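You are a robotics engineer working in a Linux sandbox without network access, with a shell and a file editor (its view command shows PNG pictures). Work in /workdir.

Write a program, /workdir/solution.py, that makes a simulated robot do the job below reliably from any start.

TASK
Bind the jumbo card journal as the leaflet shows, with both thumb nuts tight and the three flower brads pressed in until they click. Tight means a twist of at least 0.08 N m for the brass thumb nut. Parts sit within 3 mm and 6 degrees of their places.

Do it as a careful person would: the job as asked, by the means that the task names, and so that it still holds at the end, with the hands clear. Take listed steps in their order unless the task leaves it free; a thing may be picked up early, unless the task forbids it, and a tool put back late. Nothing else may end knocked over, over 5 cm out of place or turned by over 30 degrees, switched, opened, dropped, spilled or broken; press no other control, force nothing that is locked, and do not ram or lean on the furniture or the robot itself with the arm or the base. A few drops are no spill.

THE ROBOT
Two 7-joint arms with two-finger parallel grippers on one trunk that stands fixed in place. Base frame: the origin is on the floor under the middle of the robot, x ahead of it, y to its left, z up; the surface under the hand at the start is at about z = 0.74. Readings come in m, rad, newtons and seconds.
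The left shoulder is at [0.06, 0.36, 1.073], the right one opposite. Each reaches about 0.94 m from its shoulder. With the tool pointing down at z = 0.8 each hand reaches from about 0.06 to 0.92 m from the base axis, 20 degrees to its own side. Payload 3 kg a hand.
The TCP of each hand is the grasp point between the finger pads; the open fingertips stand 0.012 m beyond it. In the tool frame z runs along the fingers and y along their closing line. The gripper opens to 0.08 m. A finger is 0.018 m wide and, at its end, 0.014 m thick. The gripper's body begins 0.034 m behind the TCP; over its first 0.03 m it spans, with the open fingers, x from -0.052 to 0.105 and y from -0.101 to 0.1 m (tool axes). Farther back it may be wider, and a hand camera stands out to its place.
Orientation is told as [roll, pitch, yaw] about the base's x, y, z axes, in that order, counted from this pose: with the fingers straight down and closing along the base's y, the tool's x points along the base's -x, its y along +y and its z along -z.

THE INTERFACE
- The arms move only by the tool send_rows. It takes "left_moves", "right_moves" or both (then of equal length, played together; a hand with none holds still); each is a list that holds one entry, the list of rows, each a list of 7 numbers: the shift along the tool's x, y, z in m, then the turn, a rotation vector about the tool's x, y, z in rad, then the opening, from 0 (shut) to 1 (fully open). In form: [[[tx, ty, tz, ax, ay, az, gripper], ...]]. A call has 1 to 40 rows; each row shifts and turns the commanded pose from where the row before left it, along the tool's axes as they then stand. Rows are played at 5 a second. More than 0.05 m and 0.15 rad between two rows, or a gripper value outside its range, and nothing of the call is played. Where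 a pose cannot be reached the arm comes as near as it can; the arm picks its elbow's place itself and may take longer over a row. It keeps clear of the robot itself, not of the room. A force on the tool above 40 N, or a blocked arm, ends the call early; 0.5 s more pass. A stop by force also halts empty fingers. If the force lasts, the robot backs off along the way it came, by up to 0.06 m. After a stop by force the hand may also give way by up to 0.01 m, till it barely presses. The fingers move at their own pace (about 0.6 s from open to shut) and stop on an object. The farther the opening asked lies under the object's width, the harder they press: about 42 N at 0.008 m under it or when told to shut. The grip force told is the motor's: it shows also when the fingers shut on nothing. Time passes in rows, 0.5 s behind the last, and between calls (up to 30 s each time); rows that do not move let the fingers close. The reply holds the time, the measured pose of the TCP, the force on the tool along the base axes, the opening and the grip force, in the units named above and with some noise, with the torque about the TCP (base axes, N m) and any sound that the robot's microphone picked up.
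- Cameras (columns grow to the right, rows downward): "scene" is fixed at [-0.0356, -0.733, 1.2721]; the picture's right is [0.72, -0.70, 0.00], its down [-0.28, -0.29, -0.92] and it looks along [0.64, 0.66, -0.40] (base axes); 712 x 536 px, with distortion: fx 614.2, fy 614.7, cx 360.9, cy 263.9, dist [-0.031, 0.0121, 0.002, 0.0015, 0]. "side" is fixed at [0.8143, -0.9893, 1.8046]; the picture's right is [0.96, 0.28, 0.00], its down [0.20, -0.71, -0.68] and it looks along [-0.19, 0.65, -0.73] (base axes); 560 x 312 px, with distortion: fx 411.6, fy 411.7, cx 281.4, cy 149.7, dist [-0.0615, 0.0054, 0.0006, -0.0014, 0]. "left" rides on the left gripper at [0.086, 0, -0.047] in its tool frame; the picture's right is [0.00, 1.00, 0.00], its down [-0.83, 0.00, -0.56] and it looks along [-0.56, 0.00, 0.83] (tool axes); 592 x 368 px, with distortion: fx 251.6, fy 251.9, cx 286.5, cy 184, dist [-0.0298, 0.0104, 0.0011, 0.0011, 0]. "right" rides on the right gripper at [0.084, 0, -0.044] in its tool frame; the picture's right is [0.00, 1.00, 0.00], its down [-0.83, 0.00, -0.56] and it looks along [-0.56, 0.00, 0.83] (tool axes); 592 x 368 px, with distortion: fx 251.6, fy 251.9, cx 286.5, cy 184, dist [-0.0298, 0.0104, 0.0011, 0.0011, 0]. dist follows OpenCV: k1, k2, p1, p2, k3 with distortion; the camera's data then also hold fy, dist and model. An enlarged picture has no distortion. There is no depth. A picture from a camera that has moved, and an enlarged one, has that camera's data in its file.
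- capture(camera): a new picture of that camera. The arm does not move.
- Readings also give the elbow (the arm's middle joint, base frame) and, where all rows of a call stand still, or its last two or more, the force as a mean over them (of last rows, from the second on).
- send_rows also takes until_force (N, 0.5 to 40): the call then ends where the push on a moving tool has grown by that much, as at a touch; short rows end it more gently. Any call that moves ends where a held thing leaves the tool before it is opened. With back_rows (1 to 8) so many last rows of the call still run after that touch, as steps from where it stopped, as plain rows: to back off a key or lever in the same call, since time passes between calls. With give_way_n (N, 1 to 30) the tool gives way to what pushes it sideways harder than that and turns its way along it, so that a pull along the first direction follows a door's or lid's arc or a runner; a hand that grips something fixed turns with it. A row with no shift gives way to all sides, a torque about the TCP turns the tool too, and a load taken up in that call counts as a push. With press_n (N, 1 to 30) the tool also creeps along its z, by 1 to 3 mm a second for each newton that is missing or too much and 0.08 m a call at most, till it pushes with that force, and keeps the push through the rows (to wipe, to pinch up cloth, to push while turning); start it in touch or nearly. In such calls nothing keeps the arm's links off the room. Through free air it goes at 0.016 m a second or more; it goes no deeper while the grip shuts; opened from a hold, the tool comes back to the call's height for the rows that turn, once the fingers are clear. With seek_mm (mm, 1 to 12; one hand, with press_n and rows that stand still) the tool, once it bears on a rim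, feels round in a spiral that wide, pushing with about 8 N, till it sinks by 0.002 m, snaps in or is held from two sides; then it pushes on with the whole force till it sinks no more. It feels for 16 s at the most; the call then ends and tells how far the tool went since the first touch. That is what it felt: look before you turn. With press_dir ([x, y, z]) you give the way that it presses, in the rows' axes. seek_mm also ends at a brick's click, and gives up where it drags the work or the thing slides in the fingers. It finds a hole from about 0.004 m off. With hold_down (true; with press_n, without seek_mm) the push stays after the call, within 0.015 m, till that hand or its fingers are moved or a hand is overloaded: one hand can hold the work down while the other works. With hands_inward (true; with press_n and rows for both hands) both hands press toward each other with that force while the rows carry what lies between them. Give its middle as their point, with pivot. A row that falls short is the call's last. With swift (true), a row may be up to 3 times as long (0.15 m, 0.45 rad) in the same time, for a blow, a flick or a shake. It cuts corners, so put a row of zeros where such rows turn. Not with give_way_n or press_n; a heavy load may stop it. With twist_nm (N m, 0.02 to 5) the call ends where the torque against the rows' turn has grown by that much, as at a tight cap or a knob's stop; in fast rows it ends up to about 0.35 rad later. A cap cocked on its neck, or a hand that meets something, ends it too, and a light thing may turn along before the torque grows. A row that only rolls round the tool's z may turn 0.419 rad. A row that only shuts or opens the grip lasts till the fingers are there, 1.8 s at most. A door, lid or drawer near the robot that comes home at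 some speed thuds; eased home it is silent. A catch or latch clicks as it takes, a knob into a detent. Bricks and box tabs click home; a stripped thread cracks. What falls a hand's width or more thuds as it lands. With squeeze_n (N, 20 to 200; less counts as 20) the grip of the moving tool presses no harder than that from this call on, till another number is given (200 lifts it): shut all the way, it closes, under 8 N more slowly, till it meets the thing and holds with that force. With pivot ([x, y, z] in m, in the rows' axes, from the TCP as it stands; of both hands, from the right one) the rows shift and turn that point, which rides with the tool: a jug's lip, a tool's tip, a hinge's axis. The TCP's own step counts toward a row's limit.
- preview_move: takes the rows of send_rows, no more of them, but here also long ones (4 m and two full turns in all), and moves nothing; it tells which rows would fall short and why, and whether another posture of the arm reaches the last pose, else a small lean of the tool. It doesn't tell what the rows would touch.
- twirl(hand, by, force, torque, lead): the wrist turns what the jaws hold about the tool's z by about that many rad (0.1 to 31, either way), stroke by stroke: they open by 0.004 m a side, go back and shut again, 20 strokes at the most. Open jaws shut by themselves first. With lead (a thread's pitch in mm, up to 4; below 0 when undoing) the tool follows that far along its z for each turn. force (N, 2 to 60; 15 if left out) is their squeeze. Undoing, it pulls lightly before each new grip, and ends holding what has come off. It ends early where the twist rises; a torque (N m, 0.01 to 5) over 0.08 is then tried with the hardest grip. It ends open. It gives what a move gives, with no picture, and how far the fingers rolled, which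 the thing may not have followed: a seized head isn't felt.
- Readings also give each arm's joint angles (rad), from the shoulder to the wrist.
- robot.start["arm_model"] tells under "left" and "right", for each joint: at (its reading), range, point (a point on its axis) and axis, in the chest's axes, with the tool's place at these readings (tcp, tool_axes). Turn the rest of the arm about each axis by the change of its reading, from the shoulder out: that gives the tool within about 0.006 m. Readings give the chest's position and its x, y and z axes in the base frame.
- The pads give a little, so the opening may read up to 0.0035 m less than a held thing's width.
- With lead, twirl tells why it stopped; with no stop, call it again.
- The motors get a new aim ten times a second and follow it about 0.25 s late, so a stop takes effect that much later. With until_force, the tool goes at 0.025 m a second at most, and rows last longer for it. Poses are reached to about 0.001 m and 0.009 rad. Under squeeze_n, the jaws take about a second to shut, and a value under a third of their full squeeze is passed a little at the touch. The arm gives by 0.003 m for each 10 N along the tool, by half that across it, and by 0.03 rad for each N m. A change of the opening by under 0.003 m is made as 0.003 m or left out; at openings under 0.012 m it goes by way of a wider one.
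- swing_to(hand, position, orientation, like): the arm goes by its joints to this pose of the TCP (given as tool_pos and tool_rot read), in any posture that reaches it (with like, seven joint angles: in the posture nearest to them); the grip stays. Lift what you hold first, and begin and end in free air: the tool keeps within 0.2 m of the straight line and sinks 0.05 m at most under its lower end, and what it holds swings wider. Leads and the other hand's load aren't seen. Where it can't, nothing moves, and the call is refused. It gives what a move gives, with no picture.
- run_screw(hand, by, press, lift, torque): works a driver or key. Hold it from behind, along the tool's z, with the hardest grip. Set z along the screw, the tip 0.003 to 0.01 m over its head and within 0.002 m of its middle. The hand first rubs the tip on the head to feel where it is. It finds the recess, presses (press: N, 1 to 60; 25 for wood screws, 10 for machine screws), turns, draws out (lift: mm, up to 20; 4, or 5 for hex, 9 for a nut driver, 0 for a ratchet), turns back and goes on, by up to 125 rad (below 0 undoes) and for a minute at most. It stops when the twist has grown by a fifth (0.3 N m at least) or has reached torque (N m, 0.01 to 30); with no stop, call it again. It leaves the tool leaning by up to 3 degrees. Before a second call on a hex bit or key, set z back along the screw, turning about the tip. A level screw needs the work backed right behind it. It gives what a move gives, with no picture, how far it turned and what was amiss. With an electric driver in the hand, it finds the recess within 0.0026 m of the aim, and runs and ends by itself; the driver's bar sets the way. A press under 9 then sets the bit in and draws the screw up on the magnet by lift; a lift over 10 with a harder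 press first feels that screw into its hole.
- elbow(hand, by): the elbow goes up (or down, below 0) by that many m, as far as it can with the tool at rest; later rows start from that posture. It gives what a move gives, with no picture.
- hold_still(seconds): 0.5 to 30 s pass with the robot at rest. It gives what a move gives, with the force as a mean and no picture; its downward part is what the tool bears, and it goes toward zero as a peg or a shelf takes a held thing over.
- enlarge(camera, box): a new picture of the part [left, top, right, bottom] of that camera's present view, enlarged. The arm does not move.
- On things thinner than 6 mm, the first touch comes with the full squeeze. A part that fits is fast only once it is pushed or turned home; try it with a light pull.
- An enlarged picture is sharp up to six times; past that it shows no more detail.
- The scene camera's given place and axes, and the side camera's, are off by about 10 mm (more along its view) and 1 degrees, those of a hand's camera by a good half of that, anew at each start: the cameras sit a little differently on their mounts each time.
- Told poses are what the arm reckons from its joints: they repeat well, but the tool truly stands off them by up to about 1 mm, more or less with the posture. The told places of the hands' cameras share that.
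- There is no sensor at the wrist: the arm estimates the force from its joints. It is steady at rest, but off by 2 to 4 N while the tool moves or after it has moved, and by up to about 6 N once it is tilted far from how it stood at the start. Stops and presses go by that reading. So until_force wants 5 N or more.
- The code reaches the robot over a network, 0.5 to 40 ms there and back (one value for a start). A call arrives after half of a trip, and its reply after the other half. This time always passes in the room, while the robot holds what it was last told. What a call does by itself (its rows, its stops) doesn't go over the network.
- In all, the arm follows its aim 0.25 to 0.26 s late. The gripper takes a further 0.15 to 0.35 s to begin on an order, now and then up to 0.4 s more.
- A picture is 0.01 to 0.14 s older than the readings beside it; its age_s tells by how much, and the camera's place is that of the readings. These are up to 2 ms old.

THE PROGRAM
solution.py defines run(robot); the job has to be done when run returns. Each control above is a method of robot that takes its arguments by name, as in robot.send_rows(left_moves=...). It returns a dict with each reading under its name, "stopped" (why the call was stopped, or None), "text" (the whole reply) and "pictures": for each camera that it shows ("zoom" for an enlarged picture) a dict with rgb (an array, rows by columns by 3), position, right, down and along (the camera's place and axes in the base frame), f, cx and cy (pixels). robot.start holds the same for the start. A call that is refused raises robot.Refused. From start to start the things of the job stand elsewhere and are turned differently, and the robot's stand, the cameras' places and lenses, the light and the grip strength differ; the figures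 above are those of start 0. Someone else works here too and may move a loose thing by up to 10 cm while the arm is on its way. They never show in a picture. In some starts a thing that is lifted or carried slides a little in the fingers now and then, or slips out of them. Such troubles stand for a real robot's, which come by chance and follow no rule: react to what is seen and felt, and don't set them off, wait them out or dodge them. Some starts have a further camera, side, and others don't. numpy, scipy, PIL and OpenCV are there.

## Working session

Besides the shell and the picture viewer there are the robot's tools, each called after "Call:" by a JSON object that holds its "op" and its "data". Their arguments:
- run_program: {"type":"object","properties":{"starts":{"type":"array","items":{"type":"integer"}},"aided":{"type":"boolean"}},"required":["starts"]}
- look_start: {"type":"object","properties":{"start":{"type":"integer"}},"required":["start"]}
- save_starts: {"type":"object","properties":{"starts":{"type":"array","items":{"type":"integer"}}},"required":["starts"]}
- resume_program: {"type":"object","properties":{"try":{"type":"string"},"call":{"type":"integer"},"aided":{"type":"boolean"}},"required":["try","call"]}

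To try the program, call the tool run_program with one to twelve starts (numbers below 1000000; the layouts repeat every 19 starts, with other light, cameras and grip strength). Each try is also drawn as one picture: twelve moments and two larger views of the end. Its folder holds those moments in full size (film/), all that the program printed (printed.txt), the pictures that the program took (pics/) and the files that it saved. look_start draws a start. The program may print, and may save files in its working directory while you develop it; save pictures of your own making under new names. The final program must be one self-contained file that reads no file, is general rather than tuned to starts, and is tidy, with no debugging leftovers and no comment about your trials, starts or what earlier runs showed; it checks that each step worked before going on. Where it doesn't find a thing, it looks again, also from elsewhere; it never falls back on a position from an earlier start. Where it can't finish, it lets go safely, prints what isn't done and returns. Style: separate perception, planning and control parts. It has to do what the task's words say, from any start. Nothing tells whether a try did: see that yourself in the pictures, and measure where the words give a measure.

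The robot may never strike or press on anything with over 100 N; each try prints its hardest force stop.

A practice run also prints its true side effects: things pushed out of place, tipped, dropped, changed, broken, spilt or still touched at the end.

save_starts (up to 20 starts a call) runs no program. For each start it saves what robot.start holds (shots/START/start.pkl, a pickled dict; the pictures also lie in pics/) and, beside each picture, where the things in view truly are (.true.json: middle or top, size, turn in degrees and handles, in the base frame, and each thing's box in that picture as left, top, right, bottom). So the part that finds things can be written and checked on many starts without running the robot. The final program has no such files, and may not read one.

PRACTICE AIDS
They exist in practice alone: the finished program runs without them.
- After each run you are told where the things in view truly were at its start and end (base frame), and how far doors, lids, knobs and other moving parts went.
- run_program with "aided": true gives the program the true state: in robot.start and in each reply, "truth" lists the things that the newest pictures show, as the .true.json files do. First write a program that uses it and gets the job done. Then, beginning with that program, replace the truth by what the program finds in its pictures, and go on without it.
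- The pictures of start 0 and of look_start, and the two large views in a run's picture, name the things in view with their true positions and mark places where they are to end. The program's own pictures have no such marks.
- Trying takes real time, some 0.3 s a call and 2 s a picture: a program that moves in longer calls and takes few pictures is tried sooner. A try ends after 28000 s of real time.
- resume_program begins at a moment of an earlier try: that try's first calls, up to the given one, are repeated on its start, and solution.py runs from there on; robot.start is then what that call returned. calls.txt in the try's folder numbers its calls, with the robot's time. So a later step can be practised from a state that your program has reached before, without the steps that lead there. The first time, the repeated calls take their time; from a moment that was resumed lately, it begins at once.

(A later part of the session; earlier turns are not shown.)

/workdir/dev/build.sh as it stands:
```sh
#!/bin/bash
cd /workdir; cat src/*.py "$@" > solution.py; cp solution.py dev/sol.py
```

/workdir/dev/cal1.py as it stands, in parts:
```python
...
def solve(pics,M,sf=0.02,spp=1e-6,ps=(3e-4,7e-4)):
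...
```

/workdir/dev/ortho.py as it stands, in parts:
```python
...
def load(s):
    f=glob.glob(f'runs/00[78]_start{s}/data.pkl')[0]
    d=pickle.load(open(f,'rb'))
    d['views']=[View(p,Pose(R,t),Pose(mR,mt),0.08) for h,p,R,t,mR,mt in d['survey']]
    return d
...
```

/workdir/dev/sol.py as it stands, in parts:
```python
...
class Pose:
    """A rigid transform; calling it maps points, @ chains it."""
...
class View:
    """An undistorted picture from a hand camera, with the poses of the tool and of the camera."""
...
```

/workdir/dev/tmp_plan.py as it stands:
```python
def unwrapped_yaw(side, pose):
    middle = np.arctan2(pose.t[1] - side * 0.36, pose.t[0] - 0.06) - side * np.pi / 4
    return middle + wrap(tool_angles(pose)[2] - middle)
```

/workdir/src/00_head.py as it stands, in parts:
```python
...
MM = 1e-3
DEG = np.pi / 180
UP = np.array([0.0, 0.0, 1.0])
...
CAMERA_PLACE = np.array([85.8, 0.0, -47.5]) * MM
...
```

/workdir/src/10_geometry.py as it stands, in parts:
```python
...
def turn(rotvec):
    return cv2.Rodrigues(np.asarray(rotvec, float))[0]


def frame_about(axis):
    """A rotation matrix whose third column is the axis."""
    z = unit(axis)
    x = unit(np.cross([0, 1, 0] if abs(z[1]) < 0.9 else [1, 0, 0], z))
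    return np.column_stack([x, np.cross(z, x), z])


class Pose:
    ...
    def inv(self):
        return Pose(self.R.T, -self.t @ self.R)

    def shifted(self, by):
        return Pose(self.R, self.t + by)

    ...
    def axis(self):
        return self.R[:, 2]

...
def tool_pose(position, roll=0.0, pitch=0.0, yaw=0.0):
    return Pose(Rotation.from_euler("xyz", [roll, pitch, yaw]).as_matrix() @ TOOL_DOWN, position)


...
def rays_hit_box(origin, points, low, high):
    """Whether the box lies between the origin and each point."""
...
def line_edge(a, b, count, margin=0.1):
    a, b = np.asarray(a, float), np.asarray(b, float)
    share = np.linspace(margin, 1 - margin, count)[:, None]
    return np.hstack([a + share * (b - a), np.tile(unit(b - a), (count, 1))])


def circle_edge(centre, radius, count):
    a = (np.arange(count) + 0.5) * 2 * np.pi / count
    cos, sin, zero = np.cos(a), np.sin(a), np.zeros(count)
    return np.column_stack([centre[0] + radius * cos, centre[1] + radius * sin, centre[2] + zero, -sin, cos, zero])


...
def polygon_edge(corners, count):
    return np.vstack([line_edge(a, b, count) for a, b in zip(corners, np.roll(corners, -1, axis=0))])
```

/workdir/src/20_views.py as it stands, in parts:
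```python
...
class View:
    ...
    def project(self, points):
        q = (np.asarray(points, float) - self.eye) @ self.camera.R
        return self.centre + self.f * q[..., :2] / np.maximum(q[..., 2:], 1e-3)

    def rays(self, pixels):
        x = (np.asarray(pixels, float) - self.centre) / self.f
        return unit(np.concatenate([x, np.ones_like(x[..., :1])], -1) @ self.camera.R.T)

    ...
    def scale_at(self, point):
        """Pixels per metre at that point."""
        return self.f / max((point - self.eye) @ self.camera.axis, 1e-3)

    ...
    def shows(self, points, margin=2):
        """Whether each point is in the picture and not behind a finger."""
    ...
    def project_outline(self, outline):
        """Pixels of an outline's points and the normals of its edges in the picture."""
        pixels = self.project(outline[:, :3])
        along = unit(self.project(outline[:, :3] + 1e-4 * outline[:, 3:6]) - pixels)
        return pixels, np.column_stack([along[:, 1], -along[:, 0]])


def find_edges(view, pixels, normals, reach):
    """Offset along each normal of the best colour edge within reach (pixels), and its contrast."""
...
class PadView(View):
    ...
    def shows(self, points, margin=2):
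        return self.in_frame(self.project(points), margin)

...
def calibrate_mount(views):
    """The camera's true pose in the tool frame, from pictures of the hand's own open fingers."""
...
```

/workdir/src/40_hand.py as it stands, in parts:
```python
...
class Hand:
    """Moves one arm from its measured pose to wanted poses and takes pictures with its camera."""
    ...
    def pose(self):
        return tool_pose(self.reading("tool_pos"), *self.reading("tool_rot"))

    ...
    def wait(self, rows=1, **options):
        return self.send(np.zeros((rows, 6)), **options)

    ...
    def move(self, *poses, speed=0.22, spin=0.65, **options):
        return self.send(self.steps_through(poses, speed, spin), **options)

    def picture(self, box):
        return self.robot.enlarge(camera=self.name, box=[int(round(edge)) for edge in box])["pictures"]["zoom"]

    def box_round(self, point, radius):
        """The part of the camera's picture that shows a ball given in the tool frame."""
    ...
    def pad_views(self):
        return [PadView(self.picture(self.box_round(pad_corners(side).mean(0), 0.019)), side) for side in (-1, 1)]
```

```bash
cd /workdir; cat > dev/t_orbit.py <<'EOF'
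import pickle
def run(robot):
    rd=dict(robot.start); H=[Hand(robot,n,rd) for n in ('left','right')]
    out={}
    for h in H:
        pv=h.pad_views()
        h.move(tool_pose([0.45,h.side*0.5,1.05],0,0,h.side*0.3)); pv+=h.pad_views()
        h.mount=calibrate_mount(pv).pose
    cov=[t for t in robot.start['truth'] if 'cover' in t['name']][0]['centre']
    wide=(-1.6,-0.8,0,0.8,1.6); nar=(-0.6,0,0.6)
    if abs(cov[0]-0.737)<0.01 and abs(cov[1]+0.23)<0.01:
        jobs=[('jig',(0.665,-0.082,0.76),wide,0.09,[((0.665,-0.082,0.76),0.085),((0.70,-0.039,0.785),0.035),((0.63,-0.039,0.785),0.035),((0.70,-0.039,0.805),0.01),((0.63,-0.039,0.805),0.01)]),
          ('page',(0.594,0.066,0.755),(-0.3,0.5,1.3,2.0),0.08,[(None,0.075),(None,0.03)]),
          ('cover',(0.737,-0.23,0.76),nar,0.10,[(None,0.08),((0.70,-0.24,0.76),0.035)]),
          ('bead',(0.67,-0.342,0.754),wide,0.10,[(None,0.012)]),
          ('nut',(0.63,-0.40,0.756),wide,0.14,[(None,0.012)]),
          ('nutinv',(0.756,-0.477,0.746),wide,0.12,[(None,0.012)]),
          ('holder',(0.55,-0.378,0.755),wide,0.12,[(None,0.06)]),
          ('bradinv',(0.488,-0.344,0.746),wide,0.13,[(None,0.012)]),
          ('brad',(0.499,-0.446,0.748),wide,0.15,[(None,0.012)])]
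    elif cov[0]>0.8: jobs=[('nutside',(0.724,-0.46,0.75),wide,0.06,[(None,0.012)])]
    else: jobs=[('bradside',(0.5,-0.158,0.747),(-1.2,-0.5,0.3,0.9,1.57),0.06,[(None,0.012)]),('brad',(0.546,-0.151,0.757),(-1.2,-0.5,0.3,0.9,1.57),0.2,[(None,0.012)])]
    h=H[1]
    for name,p,yaws,d,shots in jobs:
        p=np.array(p)
        for yaw in yaws:
            T=tool_pose([0,0,0],0,0,yaw); z=0.92 if name in('jig','page','cover') else 0.885 if name!='brad' else 0.86
            if name=='brad' and d>0.19: z=0.88
            cam=np.array([p[0]-d*np.cos(yaw),p[1]-d*np.sin(yaw),z])
            h.move(T.shifted(cam-T(CAMERA_PLACE))); h.wait(1)
            for k,(q,r) in enumerate(shots):
                pic=h.picture(h.box_round(h.pose.inv()(p if q is None else np.array(q)),r))
                out.setdefault((name,k),[]).append((pic,h.pose.R,h.pose.t,h.mount.R,h.mount.t))
    pickle.dump(out,open('data.pkl','wb'))
EOF
dev/build.sh dev/tmp_plan.py dev/t_orbit.py
```

```text
(no output)
```

Call:
{"op": "run_program", "data": {"starts": [6,1,9], "aided": true}}

```text
start 6: the program ran to its end; ended at 163 s after 165 calls; force stops 0; side effects: none; picture: runs/009_start6/film.png
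truly, at the start (base frame, m): brown spacer bead middle [0.764, -0.153, 0.754], turned -34.0 degrees; brown spacer bead middle [0.503, -0.159, 0.744], turned -126.0 degrees; green fern page middle [0.593, 0.065, 0.755], turned -90.0 degrees; white spacer bead middle [0.758, -0.09, 0.754], turned -125.0 degrees; white spacer bead middle [0.476, -0.095, 0.744], turned -21.0 degrees; pink aster page middle [0.785, 0.257, 0.755], turned 60.0 degrees; brown spacer bead middle [0.67, -0.341, 0.754], turned 137.0 degrees; brown spacer bead middle [0.383, -0.242, 0.744], turned 25.0 degrees; yellow daisy page middle [0.53, 0.224, 0.755], turned -97.0 degrees; white spacer bead middle [0.773, -0.033, 0.754], turned -112.0 degrees; white spacer bead middle [0.505, -0.404, 0.744], turned 139.0 degrees; blue finch page middle [0.737, 0.065, 0.755], turned -90.0 degrees; brown spacer bead middle [0.44, -0.193, 0.744], turned -31.0 degrees; brown spacer bead middle [0.556, -0.066, 0.754], turned -70.0 degrees; front cover middle [0.737, -0.23, 0.764], turned -90.0 degrees; brass thumb nut middle [0.758, -0.479, 0.747], turned -168.0 degrees
truly, at the end (base frame, m): brown spacer bead middle [0.764, -0.153, 0.754], turned -34.0 degrees; brown spacer bead middle [0.503, -0.159, 0.744], turned -126.0 degrees; green fern page middle [0.593, 0.065, 0.755], turned -90.0 degrees; white spacer bead middle [0.758, -0.09, 0.754], turned -125.0 degrees; white spacer bead middle [0.476, -0.095, 0.744], turned -21.0 degrees; pink aster page middle [0.785, 0.257, 0.755], turned 60.0 degrees; brown spacer bead middle [0.67, -0.341, 0.754], turned 137.0 degrees; brown spacer bead middle [0.383, -0.242, 0.744], turned 25.0 degrees; yellow daisy page middle [0.53, 0.224, 0.755], turned -97.0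 degrees; white spacer bead middle [0.773, -0.033, 0.754], turned -112.0 degrees; white spacer bead middle [0.505, -0.404, 0.744], turned 139.0 degrees; blue finch page middle [0.737, 0.065, 0.755], turned -90.0 degrees; brown spacer bead middle [0.44, -0.193, 0.744], turned -31.0 degrees; brown spacer bead middle [0.556, -0.066, 0.754], turned -70.0 degrees; front cover middle [0.737, -0.23, 0.764], turned -90.0 degrees; brass thumb nut middle [0.758, -0.479, 0.747], turned -168.0 degrees

start 1: the program ran to its end; ended at 22 s after 27 calls; force stops 0; side effects: none; picture: runs/009_start1/film.png
truly, at the start (base frame, m): brown spacer bead middle [0.748, -0.236, 0.754], turned 104.0 degrees; brown spacer bead middle [0.602, -0.236, 0.744], turned -122.0 degrees; green fern page middle [0.612, 0.035, 0.755], turned 174.0 degrees; white spacer bead middle [0.716, -0.267, 0.754], turned -15.0 degrees; white spacer bead middle [0.616, -0.172, 0.754], turned -163.0 degrees; pink aster page middle [0.832, 0.244, 0.755], turned 12.0 degrees; brown spacer bead middle [0.77, -0.438, 0.754], turned 116.0 degrees; brown spacer bead middle [0.477, -0.198, 0.744], turned 144.0 degrees; yellow daisy page middle [0.638, 0.211, 0.755], turned -130.0 degrees; white spacer bead middle [0.725, 0.003, 0.754], turned -82.0 degrees; white spacer bead middle [0.567, -0.403, 0.744], turned 168.0 degrees; blue finch page middle [0.837, 0.065, 0.755], turned -90.0 degrees; brown spacer bead middle [0.521, -0.032, 0.744], turned -17.0 degrees; brown spacer bead middle [0.675, -0.117, 0.754], turned -157.0 degrees; front cover middle [0.837, -0.23, 0.764], turned -90.0 degrees; brass thumb nut middle [0.723, -0.462, 0.75], turned -1.0 degrees
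truly, at the end (base frame, m): brown spacer bead middle [0.748, -0.236, 0.754], turned 104.0 degrees; brown spacer bead middle [0.602, -0.236, 0.744], turned -122.0 degrees; green fern page middle [0.612, 0.035, 0.755], turned 174.0 degrees; white spacer bead middle [0.716, -0.267, 0.754], turned -15.0 degrees; white spacer bead middle [0.616, -0.172, 0.754], turned -163.0 degrees; pink aster page middle [0.832, 0.244, 0.755], turned 12.0 degrees; brown spacer bead middle [0.77, -0.438, 0.754], turned 116.0 degrees; brown spacer bead middle [0.477, -0.198, 0.744], turned 144.0 degrees; yellow daisy page middle [0.638, 0.211, 0.755], turned -130.0 degrees; white spacer bead middle [0.725, 0.003, 0.754], turned -82.0 degrees; white spacer bead middle [0.567, -0.403, 0.744], turned 168.0 degrees; blue finch page middle [0.837, 0.065, 0.755], turned -90.0 degrees; brown spacer bead middle [0.521, -0.032, 0.744], turned -17.0 degrees; brown spacer bead middle [0.675, -0.117, 0.754], turned -157.0 degrees; front cover middle [0.837, -0.23, 0.764], turned -90.0 degrees; brass thumb nut middle [0.723, -0.462, 0.75], turned -1.0 degrees

start 9: the program ran to its end; ended at 37 s after 42 calls; force stops 0; side effects: none; picture: runs/009_start9/film.png
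truly, at the start (base frame, m): brown spacer bead middle [0.629, -0.094, 0.754], turned -76.0 degrees; brown spacer bead middle [0.56, 0.043, 0.754], turned 169.0 degrees; green fern page middle [0.593, 0.165, 0.755], turned -90.0 degrees; white spacer bead middle [0.759, 0.045, 0.754], turned 44.0 degrees; white spacer bead middle [0.384, -0.237, 0.744], turned -22.0 degrees; pink aster page middle [0.728, 0.327, 0.755], turned 83.0 degrees; brown spacer bead middle [0.691, -0.357, 0.748], turned -16.0 degrees; brown spacer bead middle [0.473, 0.048, 0.744], turned -50.0 degrees; yellow daisy page middle [0.569, 0.331, 0.755], turned -169.0 degrees; white spacer bead middle [0.623, -0.147, 0.754], turned 38.0 degrees; white spacer bead middle [0.502, 0.192, 0.747], turned -83.0 degrees; blue finch page middle [0.737, 0.165, 0.755], turned -90.0 degrees; brown spacer bead middle [0.571, -0.282, 0.754], turned -14.0 degrees; brown spacer bead middle [0.46, 0.008, 0.744], turned 54.0 degrees; front cover middle [0.737, -0.13, 0.764], turned -90.0 degrees; brass thumb nut middle [0.683, -0.238, 0.757], turned 33.0 degrees
truly, at the end (base frame, m): brown spacer bead middle [0.629, -0.094, 0.754], turned -76.0 degrees; brown spacer bead middle [0.56, 0.043, 0.754], turned 169.0 degrees; green fern page middle [0.593, 0.165, 0.755], turned -90.0 degrees; white spacer bead middle [0.759, 0.045, 0.754], turned 44.0 degrees; white spacer bead middle [0.384, -0.237, 0.744], turned -22.0 degrees; pink aster page middle [0.728, 0.327, 0.755], turned 83.0 degrees; brown spacer bead middle [0.691, -0.357, 0.748], turned -16.0 degrees; brown spacer bead middle [0.473, 0.048, 0.744], turned -50.0 degrees; yellow daisy page middle [0.569, 0.331, 0.755], turned -169.0 degrees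; white spacer bead middle [0.623, -0.147, 0.754], turned 38.0 degrees; white spacer bead middle [0.502, 0.192, 0.747], turned -83.0 degrees; blue finch page middle [0.737, 0.165, 0.755], turned -90.0 degrees; brown spacer bead middle [0.571, -0.282, 0.754], turned -14.0 degrees; brown spacer bead middle [0.46, 0.008, 0.744], turned 54.0 degrees; front cover middle [0.737, -0.13, 0.764], turned -90.0 degrees; brass thumb nut middle [0.683, -0.238, 0.757], turned 33.0 degrees
```

```bash
cd /workdir; cat > dev/orb.py <<'EOF'
import sys,pickle,glob; sys.path.insert(0,'dev')
from sol import *
D={}
for s in (6,1,9):
    for k,v in pickle.load(open(f'runs/009_start{s}/data.pkl','rb')).items():
        D[(k[0]+('' if s==6 else str(s)),k[1])]=[View(p,Pose(R,t),Pose(mR,mt),0.08) for p,R,t,mR,mt in v]
def grid(ims,c):
    h,w=ims[0].shape[:2]; ims=list(ims)+[np.zeros_like(ims[0])]*(-len(ims)%c)
    return np.vstack([np.hstack(ims[i:i+c]) for i in range(0,len(ims),c)])
def save(im,n='m'): cv2.imwrite(f'pics/{n}.png',np.ascontiguousarray(im[...,::-1]))
EOF
OMP_NUM_THREADS=1 python3 - <<'EOF'
import sys; sys.path.insert(0,'dev')
from orb import *
ims=[]
for k in ('bead','nut','nutinv','nutside1','bradinv','brad','brad9','bradside9'):
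    ims+=[v.rgb[46:326,146:446] for v in D[(k,0)][::2]]
save(grid(ims,6))
EOF
```

```text
(no output)
```

View /workdir/pics/m.png

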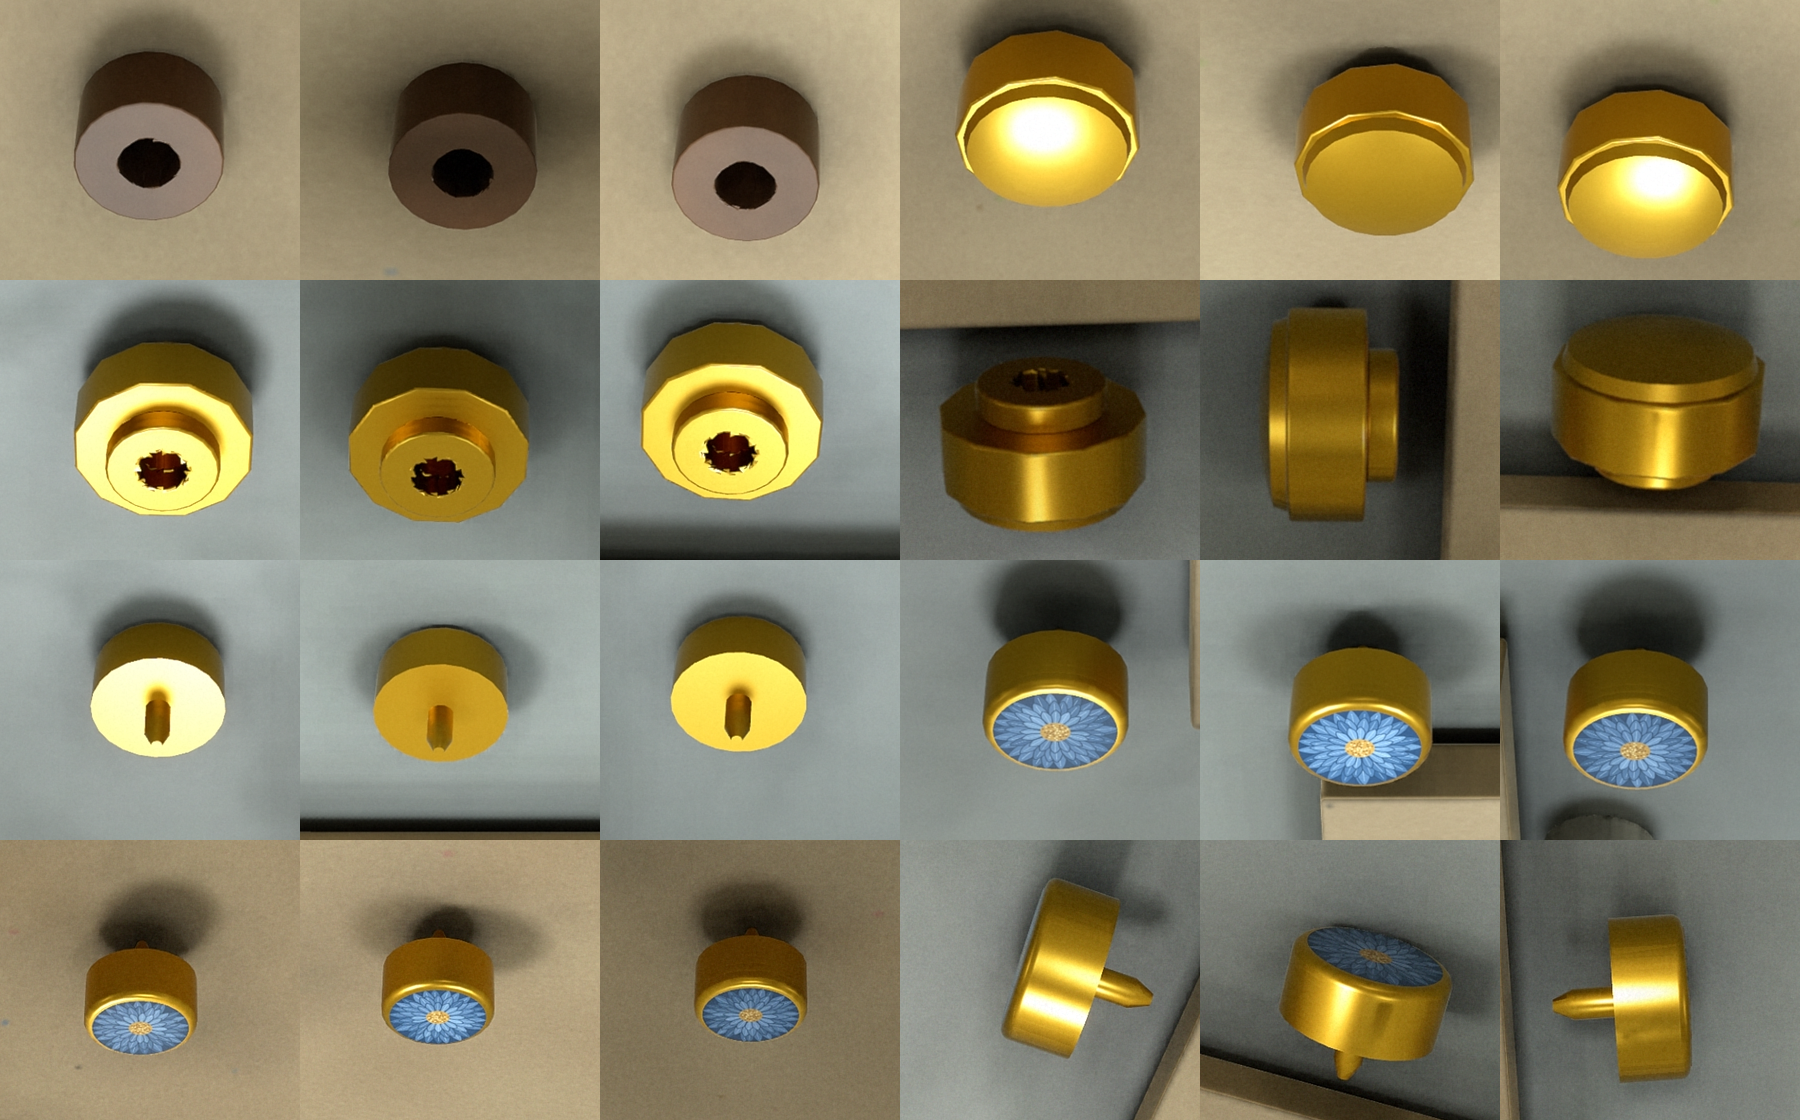

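```bash
cd /workdir
cat > dev/dimfit.py <<'EOF'
import sys; sys.path.insert(0,'dev')
from orb import *
def rays_hit_drum(origin, points, radius, low, high):
    d = points - origin
    a = d[:,0]**2+d[:,1]**2+1e-12; b = d[:,:2]@origin[:2]; c = origin[:2]@origin[:2]-radius**2
    disc = b*b-a*c; root=np.sqrt(np.maximum(disc,0))
    dz=np.where(np.abs(d[:,2])<1e-9,1e-9,d[:,2]); u,v=(low-origin[2])/dz,(high-origin[2])/dz
    enter=np.maximum((-b-root)/a,np.minimum(u,v)); leave=np.minimum((-b+root)/a,np.maximum(u,v))
    return (disc>0)&(enter<leave)&(enter<1)&(leave>0)
def round_outline(drums,rings,eye,mask=None):
    E=[circle_edge((0,0,z*MM),r*MM,36) for r,z in rings]
    az=np.arctan2(eye[1],eye[0]); dist=np.hypot(*eye[:2])
    for r,lo,hi in drums:
        da=np.arccos(min(r*MM/dist,1))
        for s in(-1,1):
            xy=r*MM*np.array([np.cos(az+s*da),np.sin(az+s*da)])
            E.append(line_edge([*xy,lo*MM],[*xy,hi*MM],6,0.2))
    E=np.vstack(E)
    vis=~np.any([rays_hit_drum(eye,E[:,:3],(r-.02)*MM,(lo+.02)*MM,(hi-.02)*MM) for r,lo,hi in drums],0)
    return E,vis
def fit(sets,model,p0,free,reaches=(1.5,1.2,1,.8,.6,.5,.4,.3,.3,.25,.25),fixrot=False,warm=3):
    """sets: [(views,pose)], model(params dict, eye_local)->(E,vis)"""
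    p=dict(p0); poses=[s[1] for s in sets]; n=len(free)
    for it,reach in enumerate(reaches):
        A=[];B=[];W=[]
        for k,(views,_) in enumerate(sets):
            for v in views:
                eye=poses[k].inv()(v.eye); E,vis=model(p,eye); vis=vis&v.shows(poses[k](E[:,:3]),5)
                if not vis.any(): continue
                E=E[vis]; O=np.hstack([poses[k](E[:,:3]),E[:,3:]@poses[k].R.T]); px,nr=v.project_outline(O)
                rp=max(2.5,reach*MM*v.scale_at(O[:,:3].mean(0))); off,con=find_edges(v,px,nr,rp)
                J=np.zeros((len(px),n+6*len(sets)))
                for i,f in enumerate(free):
                    if it<warm: continue
                    q=dict(p); q[f]+=0.01; J[:,i]=((v.project(poses[k](model(q,eye)[0][vis,:3]))-px)*nr).sum(1)/0.01
                for i in range(3):
                    e=np.eye(3)[i]
                    J[:,n+6*k+i]=((v.project(O[:,:3]+1e-5*e)-px)*nr).sum(1)/0.01
                    if not(fixrot and i<2): J[:,n+6*k+3+i]=((v.project(O[:,:3]+1e-4*np.cross(e,O[:,:3]-poses[k].t))-px)*nr).sum(1)/0.001
                A.append(J);B.append(off);W.append(np.clip((con-.15)/.35,0,1)/(1+(off/(.35*rp))**2)**2)
        A=np.vstack(A);B=np.hstack(B);W=np.hstack(W)
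        s=np.linalg.solve(A.T@(A*W[:,None])+np.eye(A.shape[1])*3,A.T@(W*B))
        for i,f in enumerate(free): p[f]+=s[i]
        poses=[Pose(turn(s[n+6*k+3:n+6*k+6]*0.1)@P.R,P.t+s[n+6*k:n+6*k+3]*MM) for k,P in enumerate(poses)]
    print({k:round(float(v),2) for k,v in p.items()},'med',np.median(np.abs(B)).round(2))
    for P in poses: print('  ',(P.t*1e3).round(2),P.axis.round(3),round(P.yaw/DEG,2))
    return p,poses
def draw(views,pose,model,p,crop=None):
    out=[]
    for v in views:
        im=v.rgb.copy(); E,vis=model(p,pose.inv()(v.eye))
        for x in v.project(pose(E[vis,:3])): cv2.circle(im,tuple(np.int32(x*16)),20,(255,0,0),-1,cv2.LINE_AA,4)
        out.append(im[46:326,146:446] if crop else im)
    return out
def tri(views,pix):
    L=np.zeros((3,3));r=np.zeros(3)
    for v,x in zip(views,pix):
        d=v.rays(np.array(x,float)); M=np.eye(3)-np.outer(d,d); L+=M; r+=M@v.eye
    return np.linalg.solve(L,r)
if __name__=='__main__':
    def T(k,pix): return tri(D[(k,0)][::2],[(x%300+146,y%280+46) for x,y in pix])
    ims=[]
    bead=lambda p,e: round_outline([(p['r'],-p['h']/2,p['h']/2)],[(p['r'],p['h']/2),(p['r'],-p['h']/2),(p['hole'],p['h']/2)],e)
    S=[(D[('bead',0)],Pose(t=T('bead',[(149,162),(462,172),(745,185)])-4.5*MM*UP))]
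    p,P=fit(S,bead,dict(r=7.5,h=9,hole=3),['r','h','hole'])
    for s,q in zip(S,P): ims+=draw(s[0][::2],q,bead,p,1)
    nut=lambda p,e: round_outline([(p['r'],-p['h']/2,p['h']/2),(p['rc'],p['zc'],-p['h']/2),(p['rt'],p['h']/2,p['zt'])],[(p['r'],p['h']/2),(p['r'],-p['h']/2),(p['rt'],p['zt']),(p['rb'],p['h']/2),(p['rc'],p['zc']),(p['hole'],p['zc'])],e)
    S=[(D[('nut',0)],Pose(t=T('nut',[(1047,152),(1385,182),(1647,206)])-6*MM*UP)),(D[('nutinv',0)],Pose(frame_about(-UP),T('nutinv',[(163,469),(437,476),(731,452)])-7*MM*UP)),
       (D[('nutside1',0)],Pose(frame_about([0,-1,0]),T('nutside1',[(1043,450),(1328,414),(1657,408)])))]
    p0=dict(r=10.2,h=8,rc=6.5,zc=-7,rt=8.8,zt=6,rb=9.4,hole=2.8); p,P=fit(S,nut,p0,list(p0))
    for s,q in zip(S,P): ims+=draw(s[0][::2],q,nut,p,1)
    brad=lambda p,e: round_outline([(p['r'],0,p['h']),(p['rp'],-4.5,0)],[(p['r'],0),(p['rs'],p['zs']),(p['rf'],p['zf']),(.5,p['tip'])],e)
    S=[(D[('brad',0)],Pose(t=T('brad',[(1055,732),(1359,748),(1634,751)])-7*MM*UP)),(D[('bradinv',0)],Pose(frame_about(-UP),T('bradinv',[(157,706),(440,712),(738,702)]))),
       (D[('brad9',0)],Pose(t=T('brad9',[(139,1028),(437,1017),(749,1015)])-7*MM*UP)),(D[('bradside9',0)],Pose(frame_about([-1,0,0.0]),T('bradside9',[(1094,977),(1358,1008),(1613,1000)])))]
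    p0=dict(r=7.5,h=6,rp=1.35,rs=7.3,zs=6.6,rf=6.5,zf=7,tip=-6); p,P=fit(S,brad,p0,['r','rp','rs','zs','rf','zf','tip'])
    for s,q in zip(S,P): ims+=draw(s[0][::2],q,brad,p,1)
    save(grid(ims,6))
EOF
OMP_NUM_THREADS=1 python3 dev/dimfit.py
```

```text
{'r': 7.45, 'h': 8.88, 'hole': 3.0} med 0.84
   [ 670.18 -340.44  754.72] [-0.005  0.001  1.   ] 0.0
{'r': 10.14, 'h': 7.59, 'rc': 6.41, 'zc': -6.9, 'rt': 8.9, 'zt': 5.5, 'rb': 9.57, 'hole': 2.72} med 1.29
   [ 630.11 -395.93  756.7 ] [-0.027  0.023  0.999] 0.02
   [ 757.86 -478.45  746.37] [ 0.011 -0.01  -1.   ] -180.0
   [ 723.19 -462.21  750.2 ] [-0.007 -1.     0.003] -89.76
{'r': 7.75, 'h': 6.0, 'rp': 1.32, 'rs': 7.29, 'zs': 6.79, 'rf': 6.63, 'zf': 7.14, 'tip': -6.02} med 1.21
   [ 500.37 -444.48  746.02] [-0.012 -0.01   1.   ] -0.0
   [ 489.3  -344.9   746.71] [-0.025 -0.024 -0.999] 179.96
   [ 545.53 -152.89  755.89] [-0.025  0.008  1.   ] -0.0
   [ 503.74 -156.04  747.79] [-0.998 -0.04  -0.048] -178.89
```

View /workdir/pics/m.png

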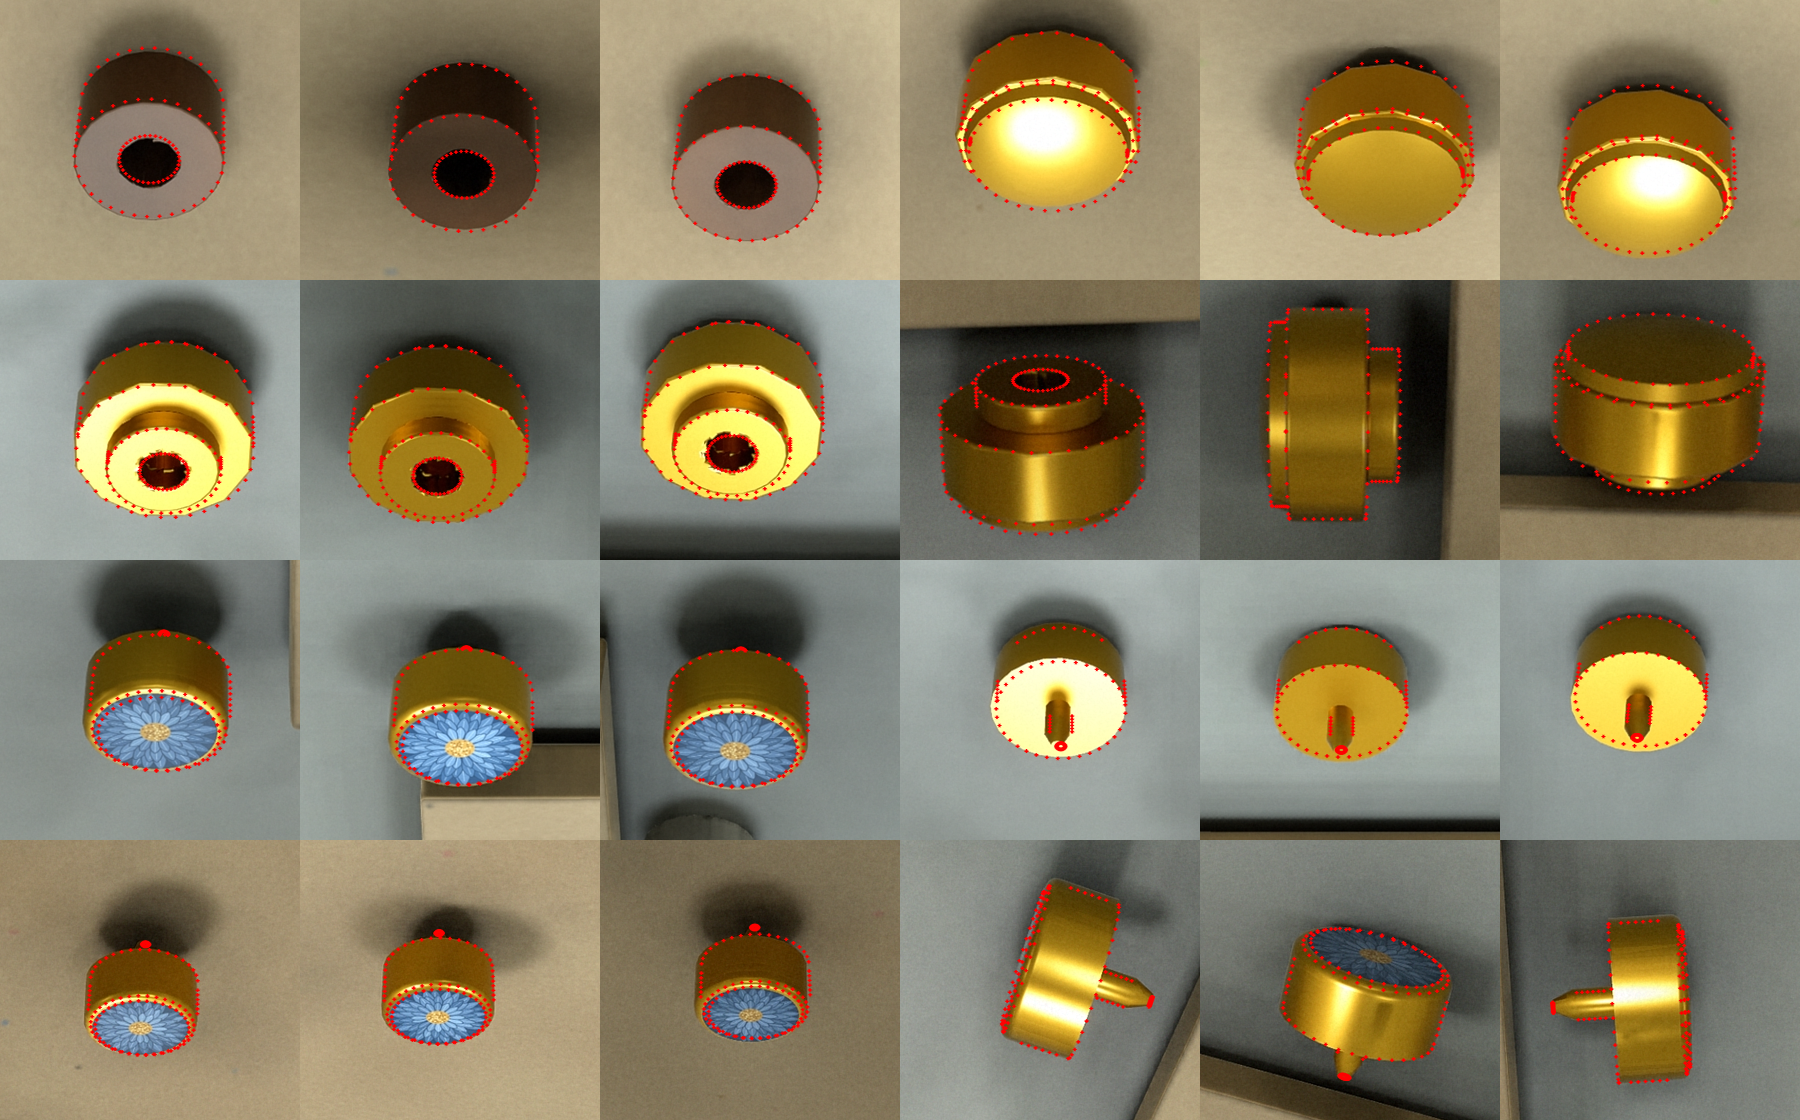

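```bash
cd /workdir; python3 - <<'EOF'
s=open('dev/dimfit.py').read()
s=s.replace("J=np.zeros((len(px),n+6*len(sets)))","J=np.zeros((len(px),n+6*len(sets)+2*len(VV))); j=n+6*len(sets)+2*VV.index(v); J[:,j:j+2]=nr*2.0")
s=s.replace("n=len(free)\n","n=len(free); VV=[v for s in sets for v in s[0]]\n")
s=s.replace("        for i,f in enumerate(free): p[f]+=s[i]\n","        for i,f in enumerate(free): p[f]+=s[i]\n        for i,v in enumerate(VV): v.centre=v.centre+2.0*s[n+6*len(sets)+2*i:][:2]\n")
open('dev/dimfit.py','w').write(s)
EOF
OMP_NUM_THREADS=1 python3 dev/dimfit.py
OMP_NUM_THREADS=1 python3 - <<'EOF'
import sys; sys.path.insert(0,'dev')
from orb import *
ims=[D[('jig',0)][0].rgb,D[('jig',0)][2].rgb,D[('jig',2)][0].rgb,D[('jig',4)][0].rgb,D[('page',0)][3].rgb,D[('page',1)][1].rgb,D[('cover',0)][1].rgb,D[('cover',1)][2].rgb,D[('holder',0)][1].rgb]
save(grid([i[::-1,::-1] for i in ims],3))
EOF
```

```text
{'r': 7.48, 'h': 8.94, 'hole': 3.06} med 0.32
   [ 670.57 -340.46  753.79] [-0.003 -0.     1.   ] 0.0
{'r': 10.2, 'h': 7.43, 'rc': 6.43, 'zc': -6.85, 'rt': 8.99, 'zt': 5.29, 'rb': 9.42, 'hole': 2.82} med 0.58
   [ 630.13 -395.88  756.4 ] [-0.002  0.001  1.   ] -0.0
   [ 758.3  -478.34  745.07] [ 0.004 -0.002 -1.   ] 180.0
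   [ 723.43 -462.21  748.51] [-0.013 -1.     0.004] -90.14
{'r': 7.9, 'h': 6.0, 'rp': 1.45, 'rs': 7.3, 'zs': 6.86, 'rf': 6.74, 'zf': 7.17, 'tip': -5.98} med 0.42
   [ 499.77 -444.75  746.89] [-0.003  0.001  1.   ] -0.0
   [ 488.76 -344.79  748.16] [ 0.001 -0.003 -1.   ] 179.99
   [ 545.35 -153.12  756.19] [-0.005  0.001  1.   ] -0.01
   [ 503.47 -156.24  748.91] [-0.998 -0.042 -0.056] -178.53
```

View /workdir/pics/m.png

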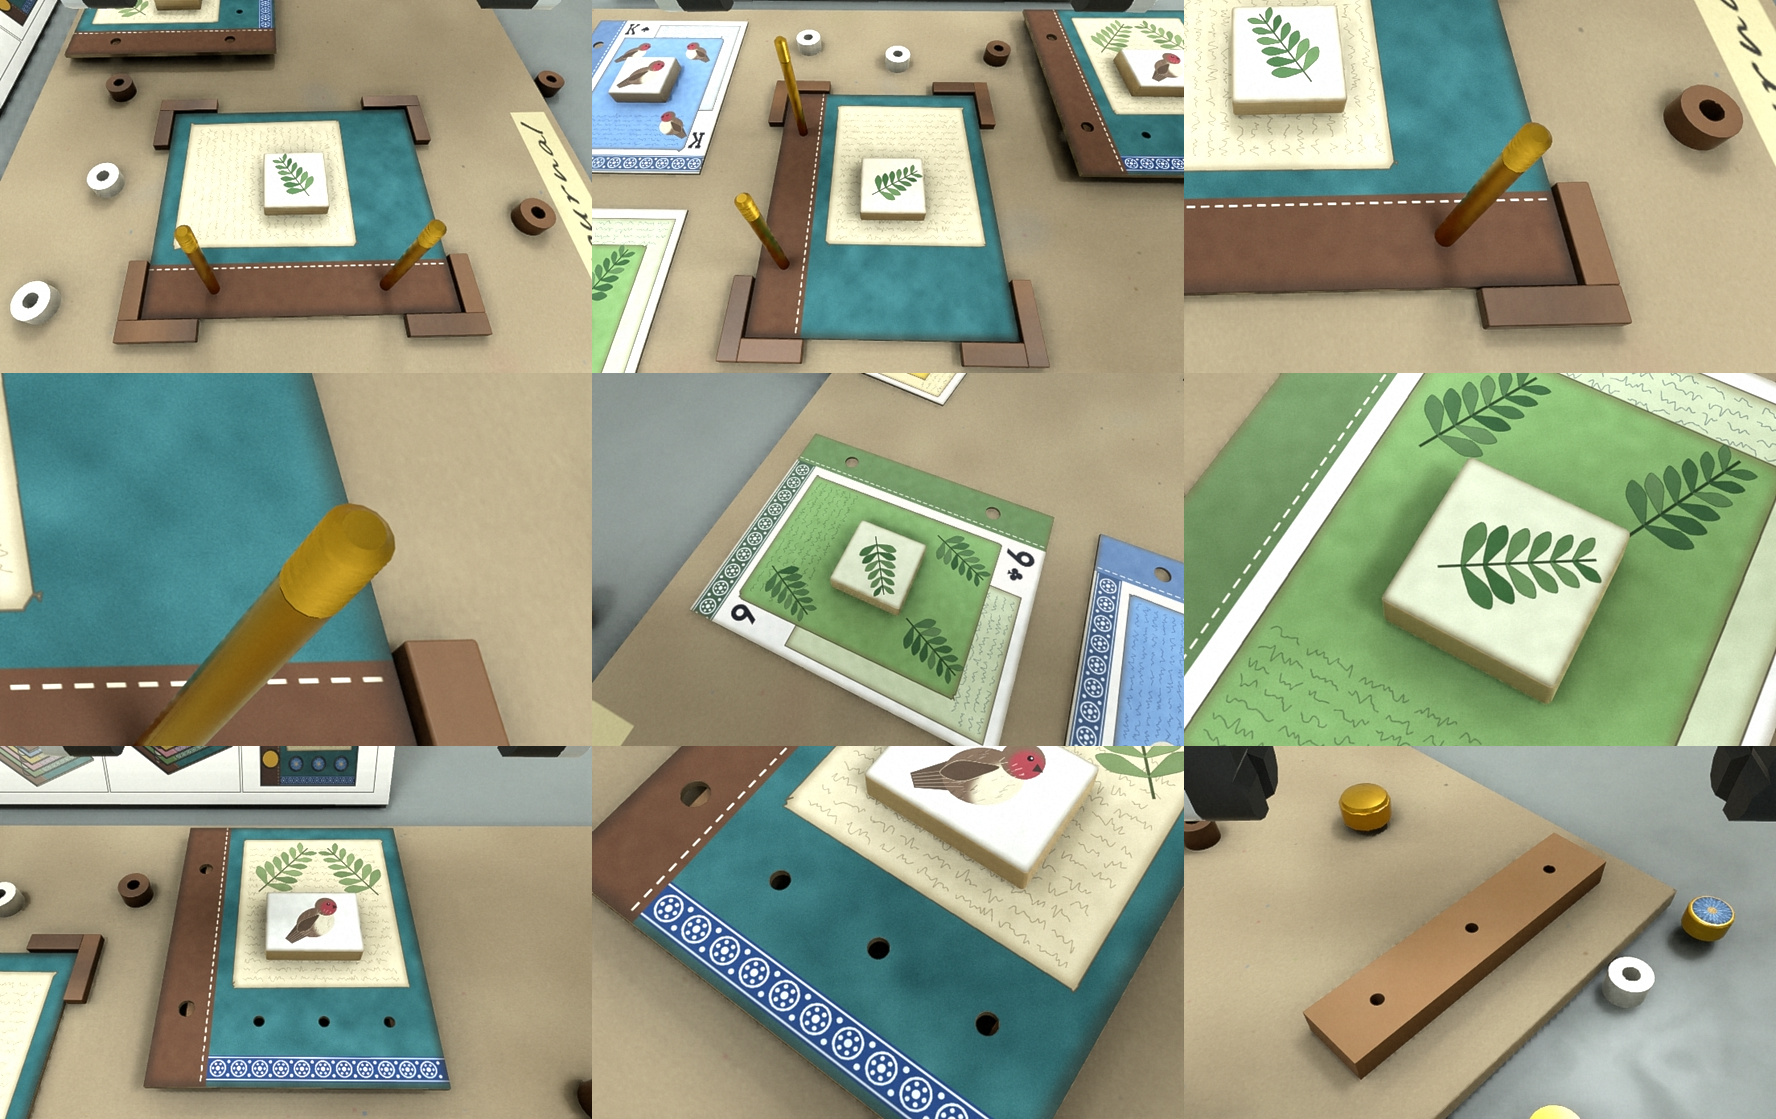

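```bash
cd /workdir; cat > dev/dimfit2.py <<'EOF'
import sys; sys.path.insert(0,'dev')
from dimfit import *
def rect(x0,x1,y0,y1,z,n=10): return polygon_edge(MM*np.array([[x0,y0,z],[x1,y0,z],[x1,y1,z],[x0,y1,z]]),n)
def hid(E,eye,boxes): return ~np.any([rays_hit_box(eye,E[:,:3],MM*(np.array(l)+.02),MM*(np.array(h)-.02)) for l,h in boxes],0)
def page(p,e):
    b=(p['bx']-p['bl'],p['bx']+p['bl'],p['by']-p['bw'],p['by']+p['bw'])
    E=[rect(-62,62,-52,52,0,14),rect(*b,p['bh']),rect(*b,0),rect(p['x0'],p['x1'],p['y0'],p['y1'],0)]+[circle_edge(MM*np.array([s*p['hx'],p['hy'],0]),p['hr']*MM,16) for s in(-1,1)]
    E.append(line_edge(MM*np.array([-50,p['sp'],0]),MM*np.array([62,p['sp'],0]),10))
    E=np.vstack(E); return E,hid(E,e,[((b[0],b[2],-1),(b[1],b[3],p['bh']))])
ims=[]
p0=dict(bx=0,by=-6,bl=15,bw=15,bh=9,x0=-48,x1=44,y0=-38,y1=28,hx=36,hy=43,hr=3.2,sp=33)
V=D[('page',0)]+D[('page',1)]
p,P=fit([(V,Pose(t=[0.593,0.065,0.7512]))],page,p0,list(p0),(2,2,1.5,1.5,1.2,1,.8,.6,.5,.4,.3,.3),warm=2); ims+=draw(V[1:6:2],P[0],page,p)
def cover(p,e):
    b=(p['bx']-p['bl'],p['bx']+p['bl'],p['by']-p['bw'],p['by']+p['bw'])
    E=[rect(-65,65,-54,54,0,14),rect(*b,p['bh']),rect(*b,0),rect(p['x0'],p['x1'],p['y0'],p['y1'],0)]+[circle_edge(MM*np.array([s*p['hx'],p['hy'],0]),p['hr']*MM,16) for s in(-1,1)]
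    E+=[circle_edge(MM*np.array([p['dx'],p['dy']+k*p['dp'],0]),p['dr']*MM,16) for k in(-1,0,1)]
    E.append(line_edge(MM*np.array([-50,p['sp'],0]),MM*np.array([62,p['sp'],0]),10))
    E=np.vstack(E); return E,hid(E,e,[((b[0],b[2],-1),(b[1],b[3],p['bh']))])
p0=dict(bx=0,by=-9,bl=15,bw=20,bh=9,x0=-27,x1=56,y0=-47,y1=25,hx=36,hy=44,hr=3.2,sp=33,dx=-41,dy=-11,dp=25,dr=2)
V=D[('cover',0)]+D[('cover',1)]
p,P=fit([(V,Pose(t=[0.737,-0.23,0.760]))],cover,p0,list(p0),(2,2,1.5,1.5,1.2,1,.8,.6,.5,.4,.3,.3),warm=2); ims+=draw(V[1:6:2],P[0],cover,p)
def jig(p,e):
    b=(p['bx']-p['bl'],p['bx']+p['bl'],p['by']-p['bw'],p['by']+p['bw'])
    E=[rect(-65,65,-54,54,0,14),rect(*b,p['bh']),rect(*b,0),rect(p['x0'],p['x1'],p['y0'],p['y1'],0)]
    for sx in(-1,1):
        for sy in(-1,1):
            c=np.array([[p['ox'],p['oy']],[p['ex'],p['oy']],[p['ex'],p['iy']],[p['ix'],p['iy']],[p['ix'],p['ey']],[p['ox'],p['ey']]])*[sx,sy]
            E.append(polygon_edge(MM*np.column_stack([c,np.full(6,p['jz'])]),4))
    E=np.vstack(E); vis=[hid(E,e,[((b[0],b[2],-1),(b[1],b[3],p['bh']))])]; E=[E]
    for s in(-1,1):
        c=MM*np.array([s*p['hx'],p['hy'],0]); a,v=round_outline([(p['pr'],0,25),(p['pr'],25,p['tz']),(p['tr'],p['tz'],p['top']-1.5)],[(p['tr'],p['tz']),(p['r2'],p['top'])],e-c); a[:,:3]+=c; E.append(a); vis.append(v)
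    return np.vstack(E),np.hstack(vis)
V=sum([D[('jig',k)] for k in range(5)],[])
t=tri([D[('jig',4)][0],D[('jig',0)][2]],[(591-361,745-532),(591-(742-592),372-199)]); print('tip',t)
p0=dict(bx=0,by=0,bl=15,bw=15,bh=9,x0=-27,x1=56,y0=-47,y1=25,hx=36,hy=44,pr=2.4,tr=2.5,tz=t[2]*1e3-752-8,top=t[2]*1e3-752,r2=1.7,ox=73.5,oy=62.5,ex=42,iy=54.5,ix=65.5,ey=30,jz=4)
p,P=fit([(V,Pose(t=[0.665,-0.08,0.752]))],jig,p0,list(p0),(2,2,1.5,1.5,1.2,1,.8,.6,.5,.4,.3,.3),warm=2); ims+=draw([V[0],V[2],V[11],V[20],V[22],V[17]],P[0],jig,p)
save(grid(ims,3))
holder=lambda p,e:(rect(-p['w'],p['w'],-p['l'],p['l'],0,14),np.ones(56,bool))
print(tri(D[('holder',0)][1:2]+D[('holder',0)][1:2],[(100,100),(101,100)]) if 0 else '')
fit([(D[('holder',0)],Pose(t=[0.55,-0.38,0.760]))],holder,dict(w=12,l=58),['w','l'],(4,3,3,2,2,1,1,.5,.5))
EOF
sed -i 's/s=np.linalg.solve(A.T@(A\*W\[:,None\])+np.eye(A.shape\[1\])\*3,A.T@(W\*B))/tot=tot if it else np.zeros(A.shape[1]); s=np.linalg.solve(A.T@(A*W[:,None])+np.eye(A.shape[1])*3,A.T@(W*B)-3*tot); tot[n+6*len(sets):]+=s[n+6*len(sets):]/' dev/dimfit.py
OMP_NUM_THREADS=1 python3 dev/dimfit.py | grep med; OMP_NUM_THREADS=1 python3 dev/dimfit2.py
```

```text
{'r': 7.44, 'h': 8.85, 'hole': 3.04} med 0.33
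{'r': 10.15, 'h': 7.36, 'rc': 6.4, 'zc': -6.78, 'rt': 8.96, 'zt': 5.25, 'rb': 9.4, 'hole': 2.8} med 0.58
{'r': 7.93, 'h': 6.0, 'rp': 1.46, 'rs': 7.31, 'zs': 6.89, 'rf': 6.77, 'zf': 7.21, 'tip': -6.04} med 0.39
{'bx': -0.06, 'by': -5.09, 'bl': 14.85, 'bw': 14.86, 'bh': 8.31, 'x0': -48.17, 'x1': 44.26, 'y0': -39.71, 'y1': 28.05, 'hx': 36.04, 'hy': 42.49, 'hr': 3.36, 'sp': 32.64} med 0.27
   [592.76  65.47 751.67] [0.    0.001 1.   ] -0.15
{'bx': 0.12, 'by': -8.76, 'bl': 14.66, 'bw': 20.36, 'bh': 8.18, 'x0': -26.76, 'x1': 56.07, 'y0': -46.22, 'y1': 24.98, 'hx': 36.05, 'hy': 42.55, 'hr': 3.11, 'sp': 33.57, 'dx': -40.94, 'dy': -11.13, 'dp': 25.04, 'dr': 2.11} med 0.24
   [ 736.75 -229.47  760.31] [0.    0.003 1.   ] -0.22
tip [ 0.62885281 -0.03696564  0.81504262]
{'bx': -0.02, 'by': -0.62, 'bl': 14.6, 'bw': 15.22, 'bh': 8.41, 'x0': -26.46, 'x1': 55.88, 'y0': -46.23, 'y1': 24.95, 'hx': 36.02, 'hy': 42.47, 'pr': 2.36, 'tr': 2.49, 'tz': 54.11, 'top': 63.43, 'r2': 1.5, 'ox': 73.51, 'oy': 62.49, 'ex': 41.58, 'iy': 54.54, 'ix': 65.56, 'ey': 30.53, 'jz': 2.56} med 0.3
   [664.86 -79.51 752.46] [0.    0.001 1.   ] -0.19

{'w': 12.09, 'l': 59.51} med 0.26
   [ 550.35 -377.17  759.35] [ 0.001 -0.007  1.   ] 0.03
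```

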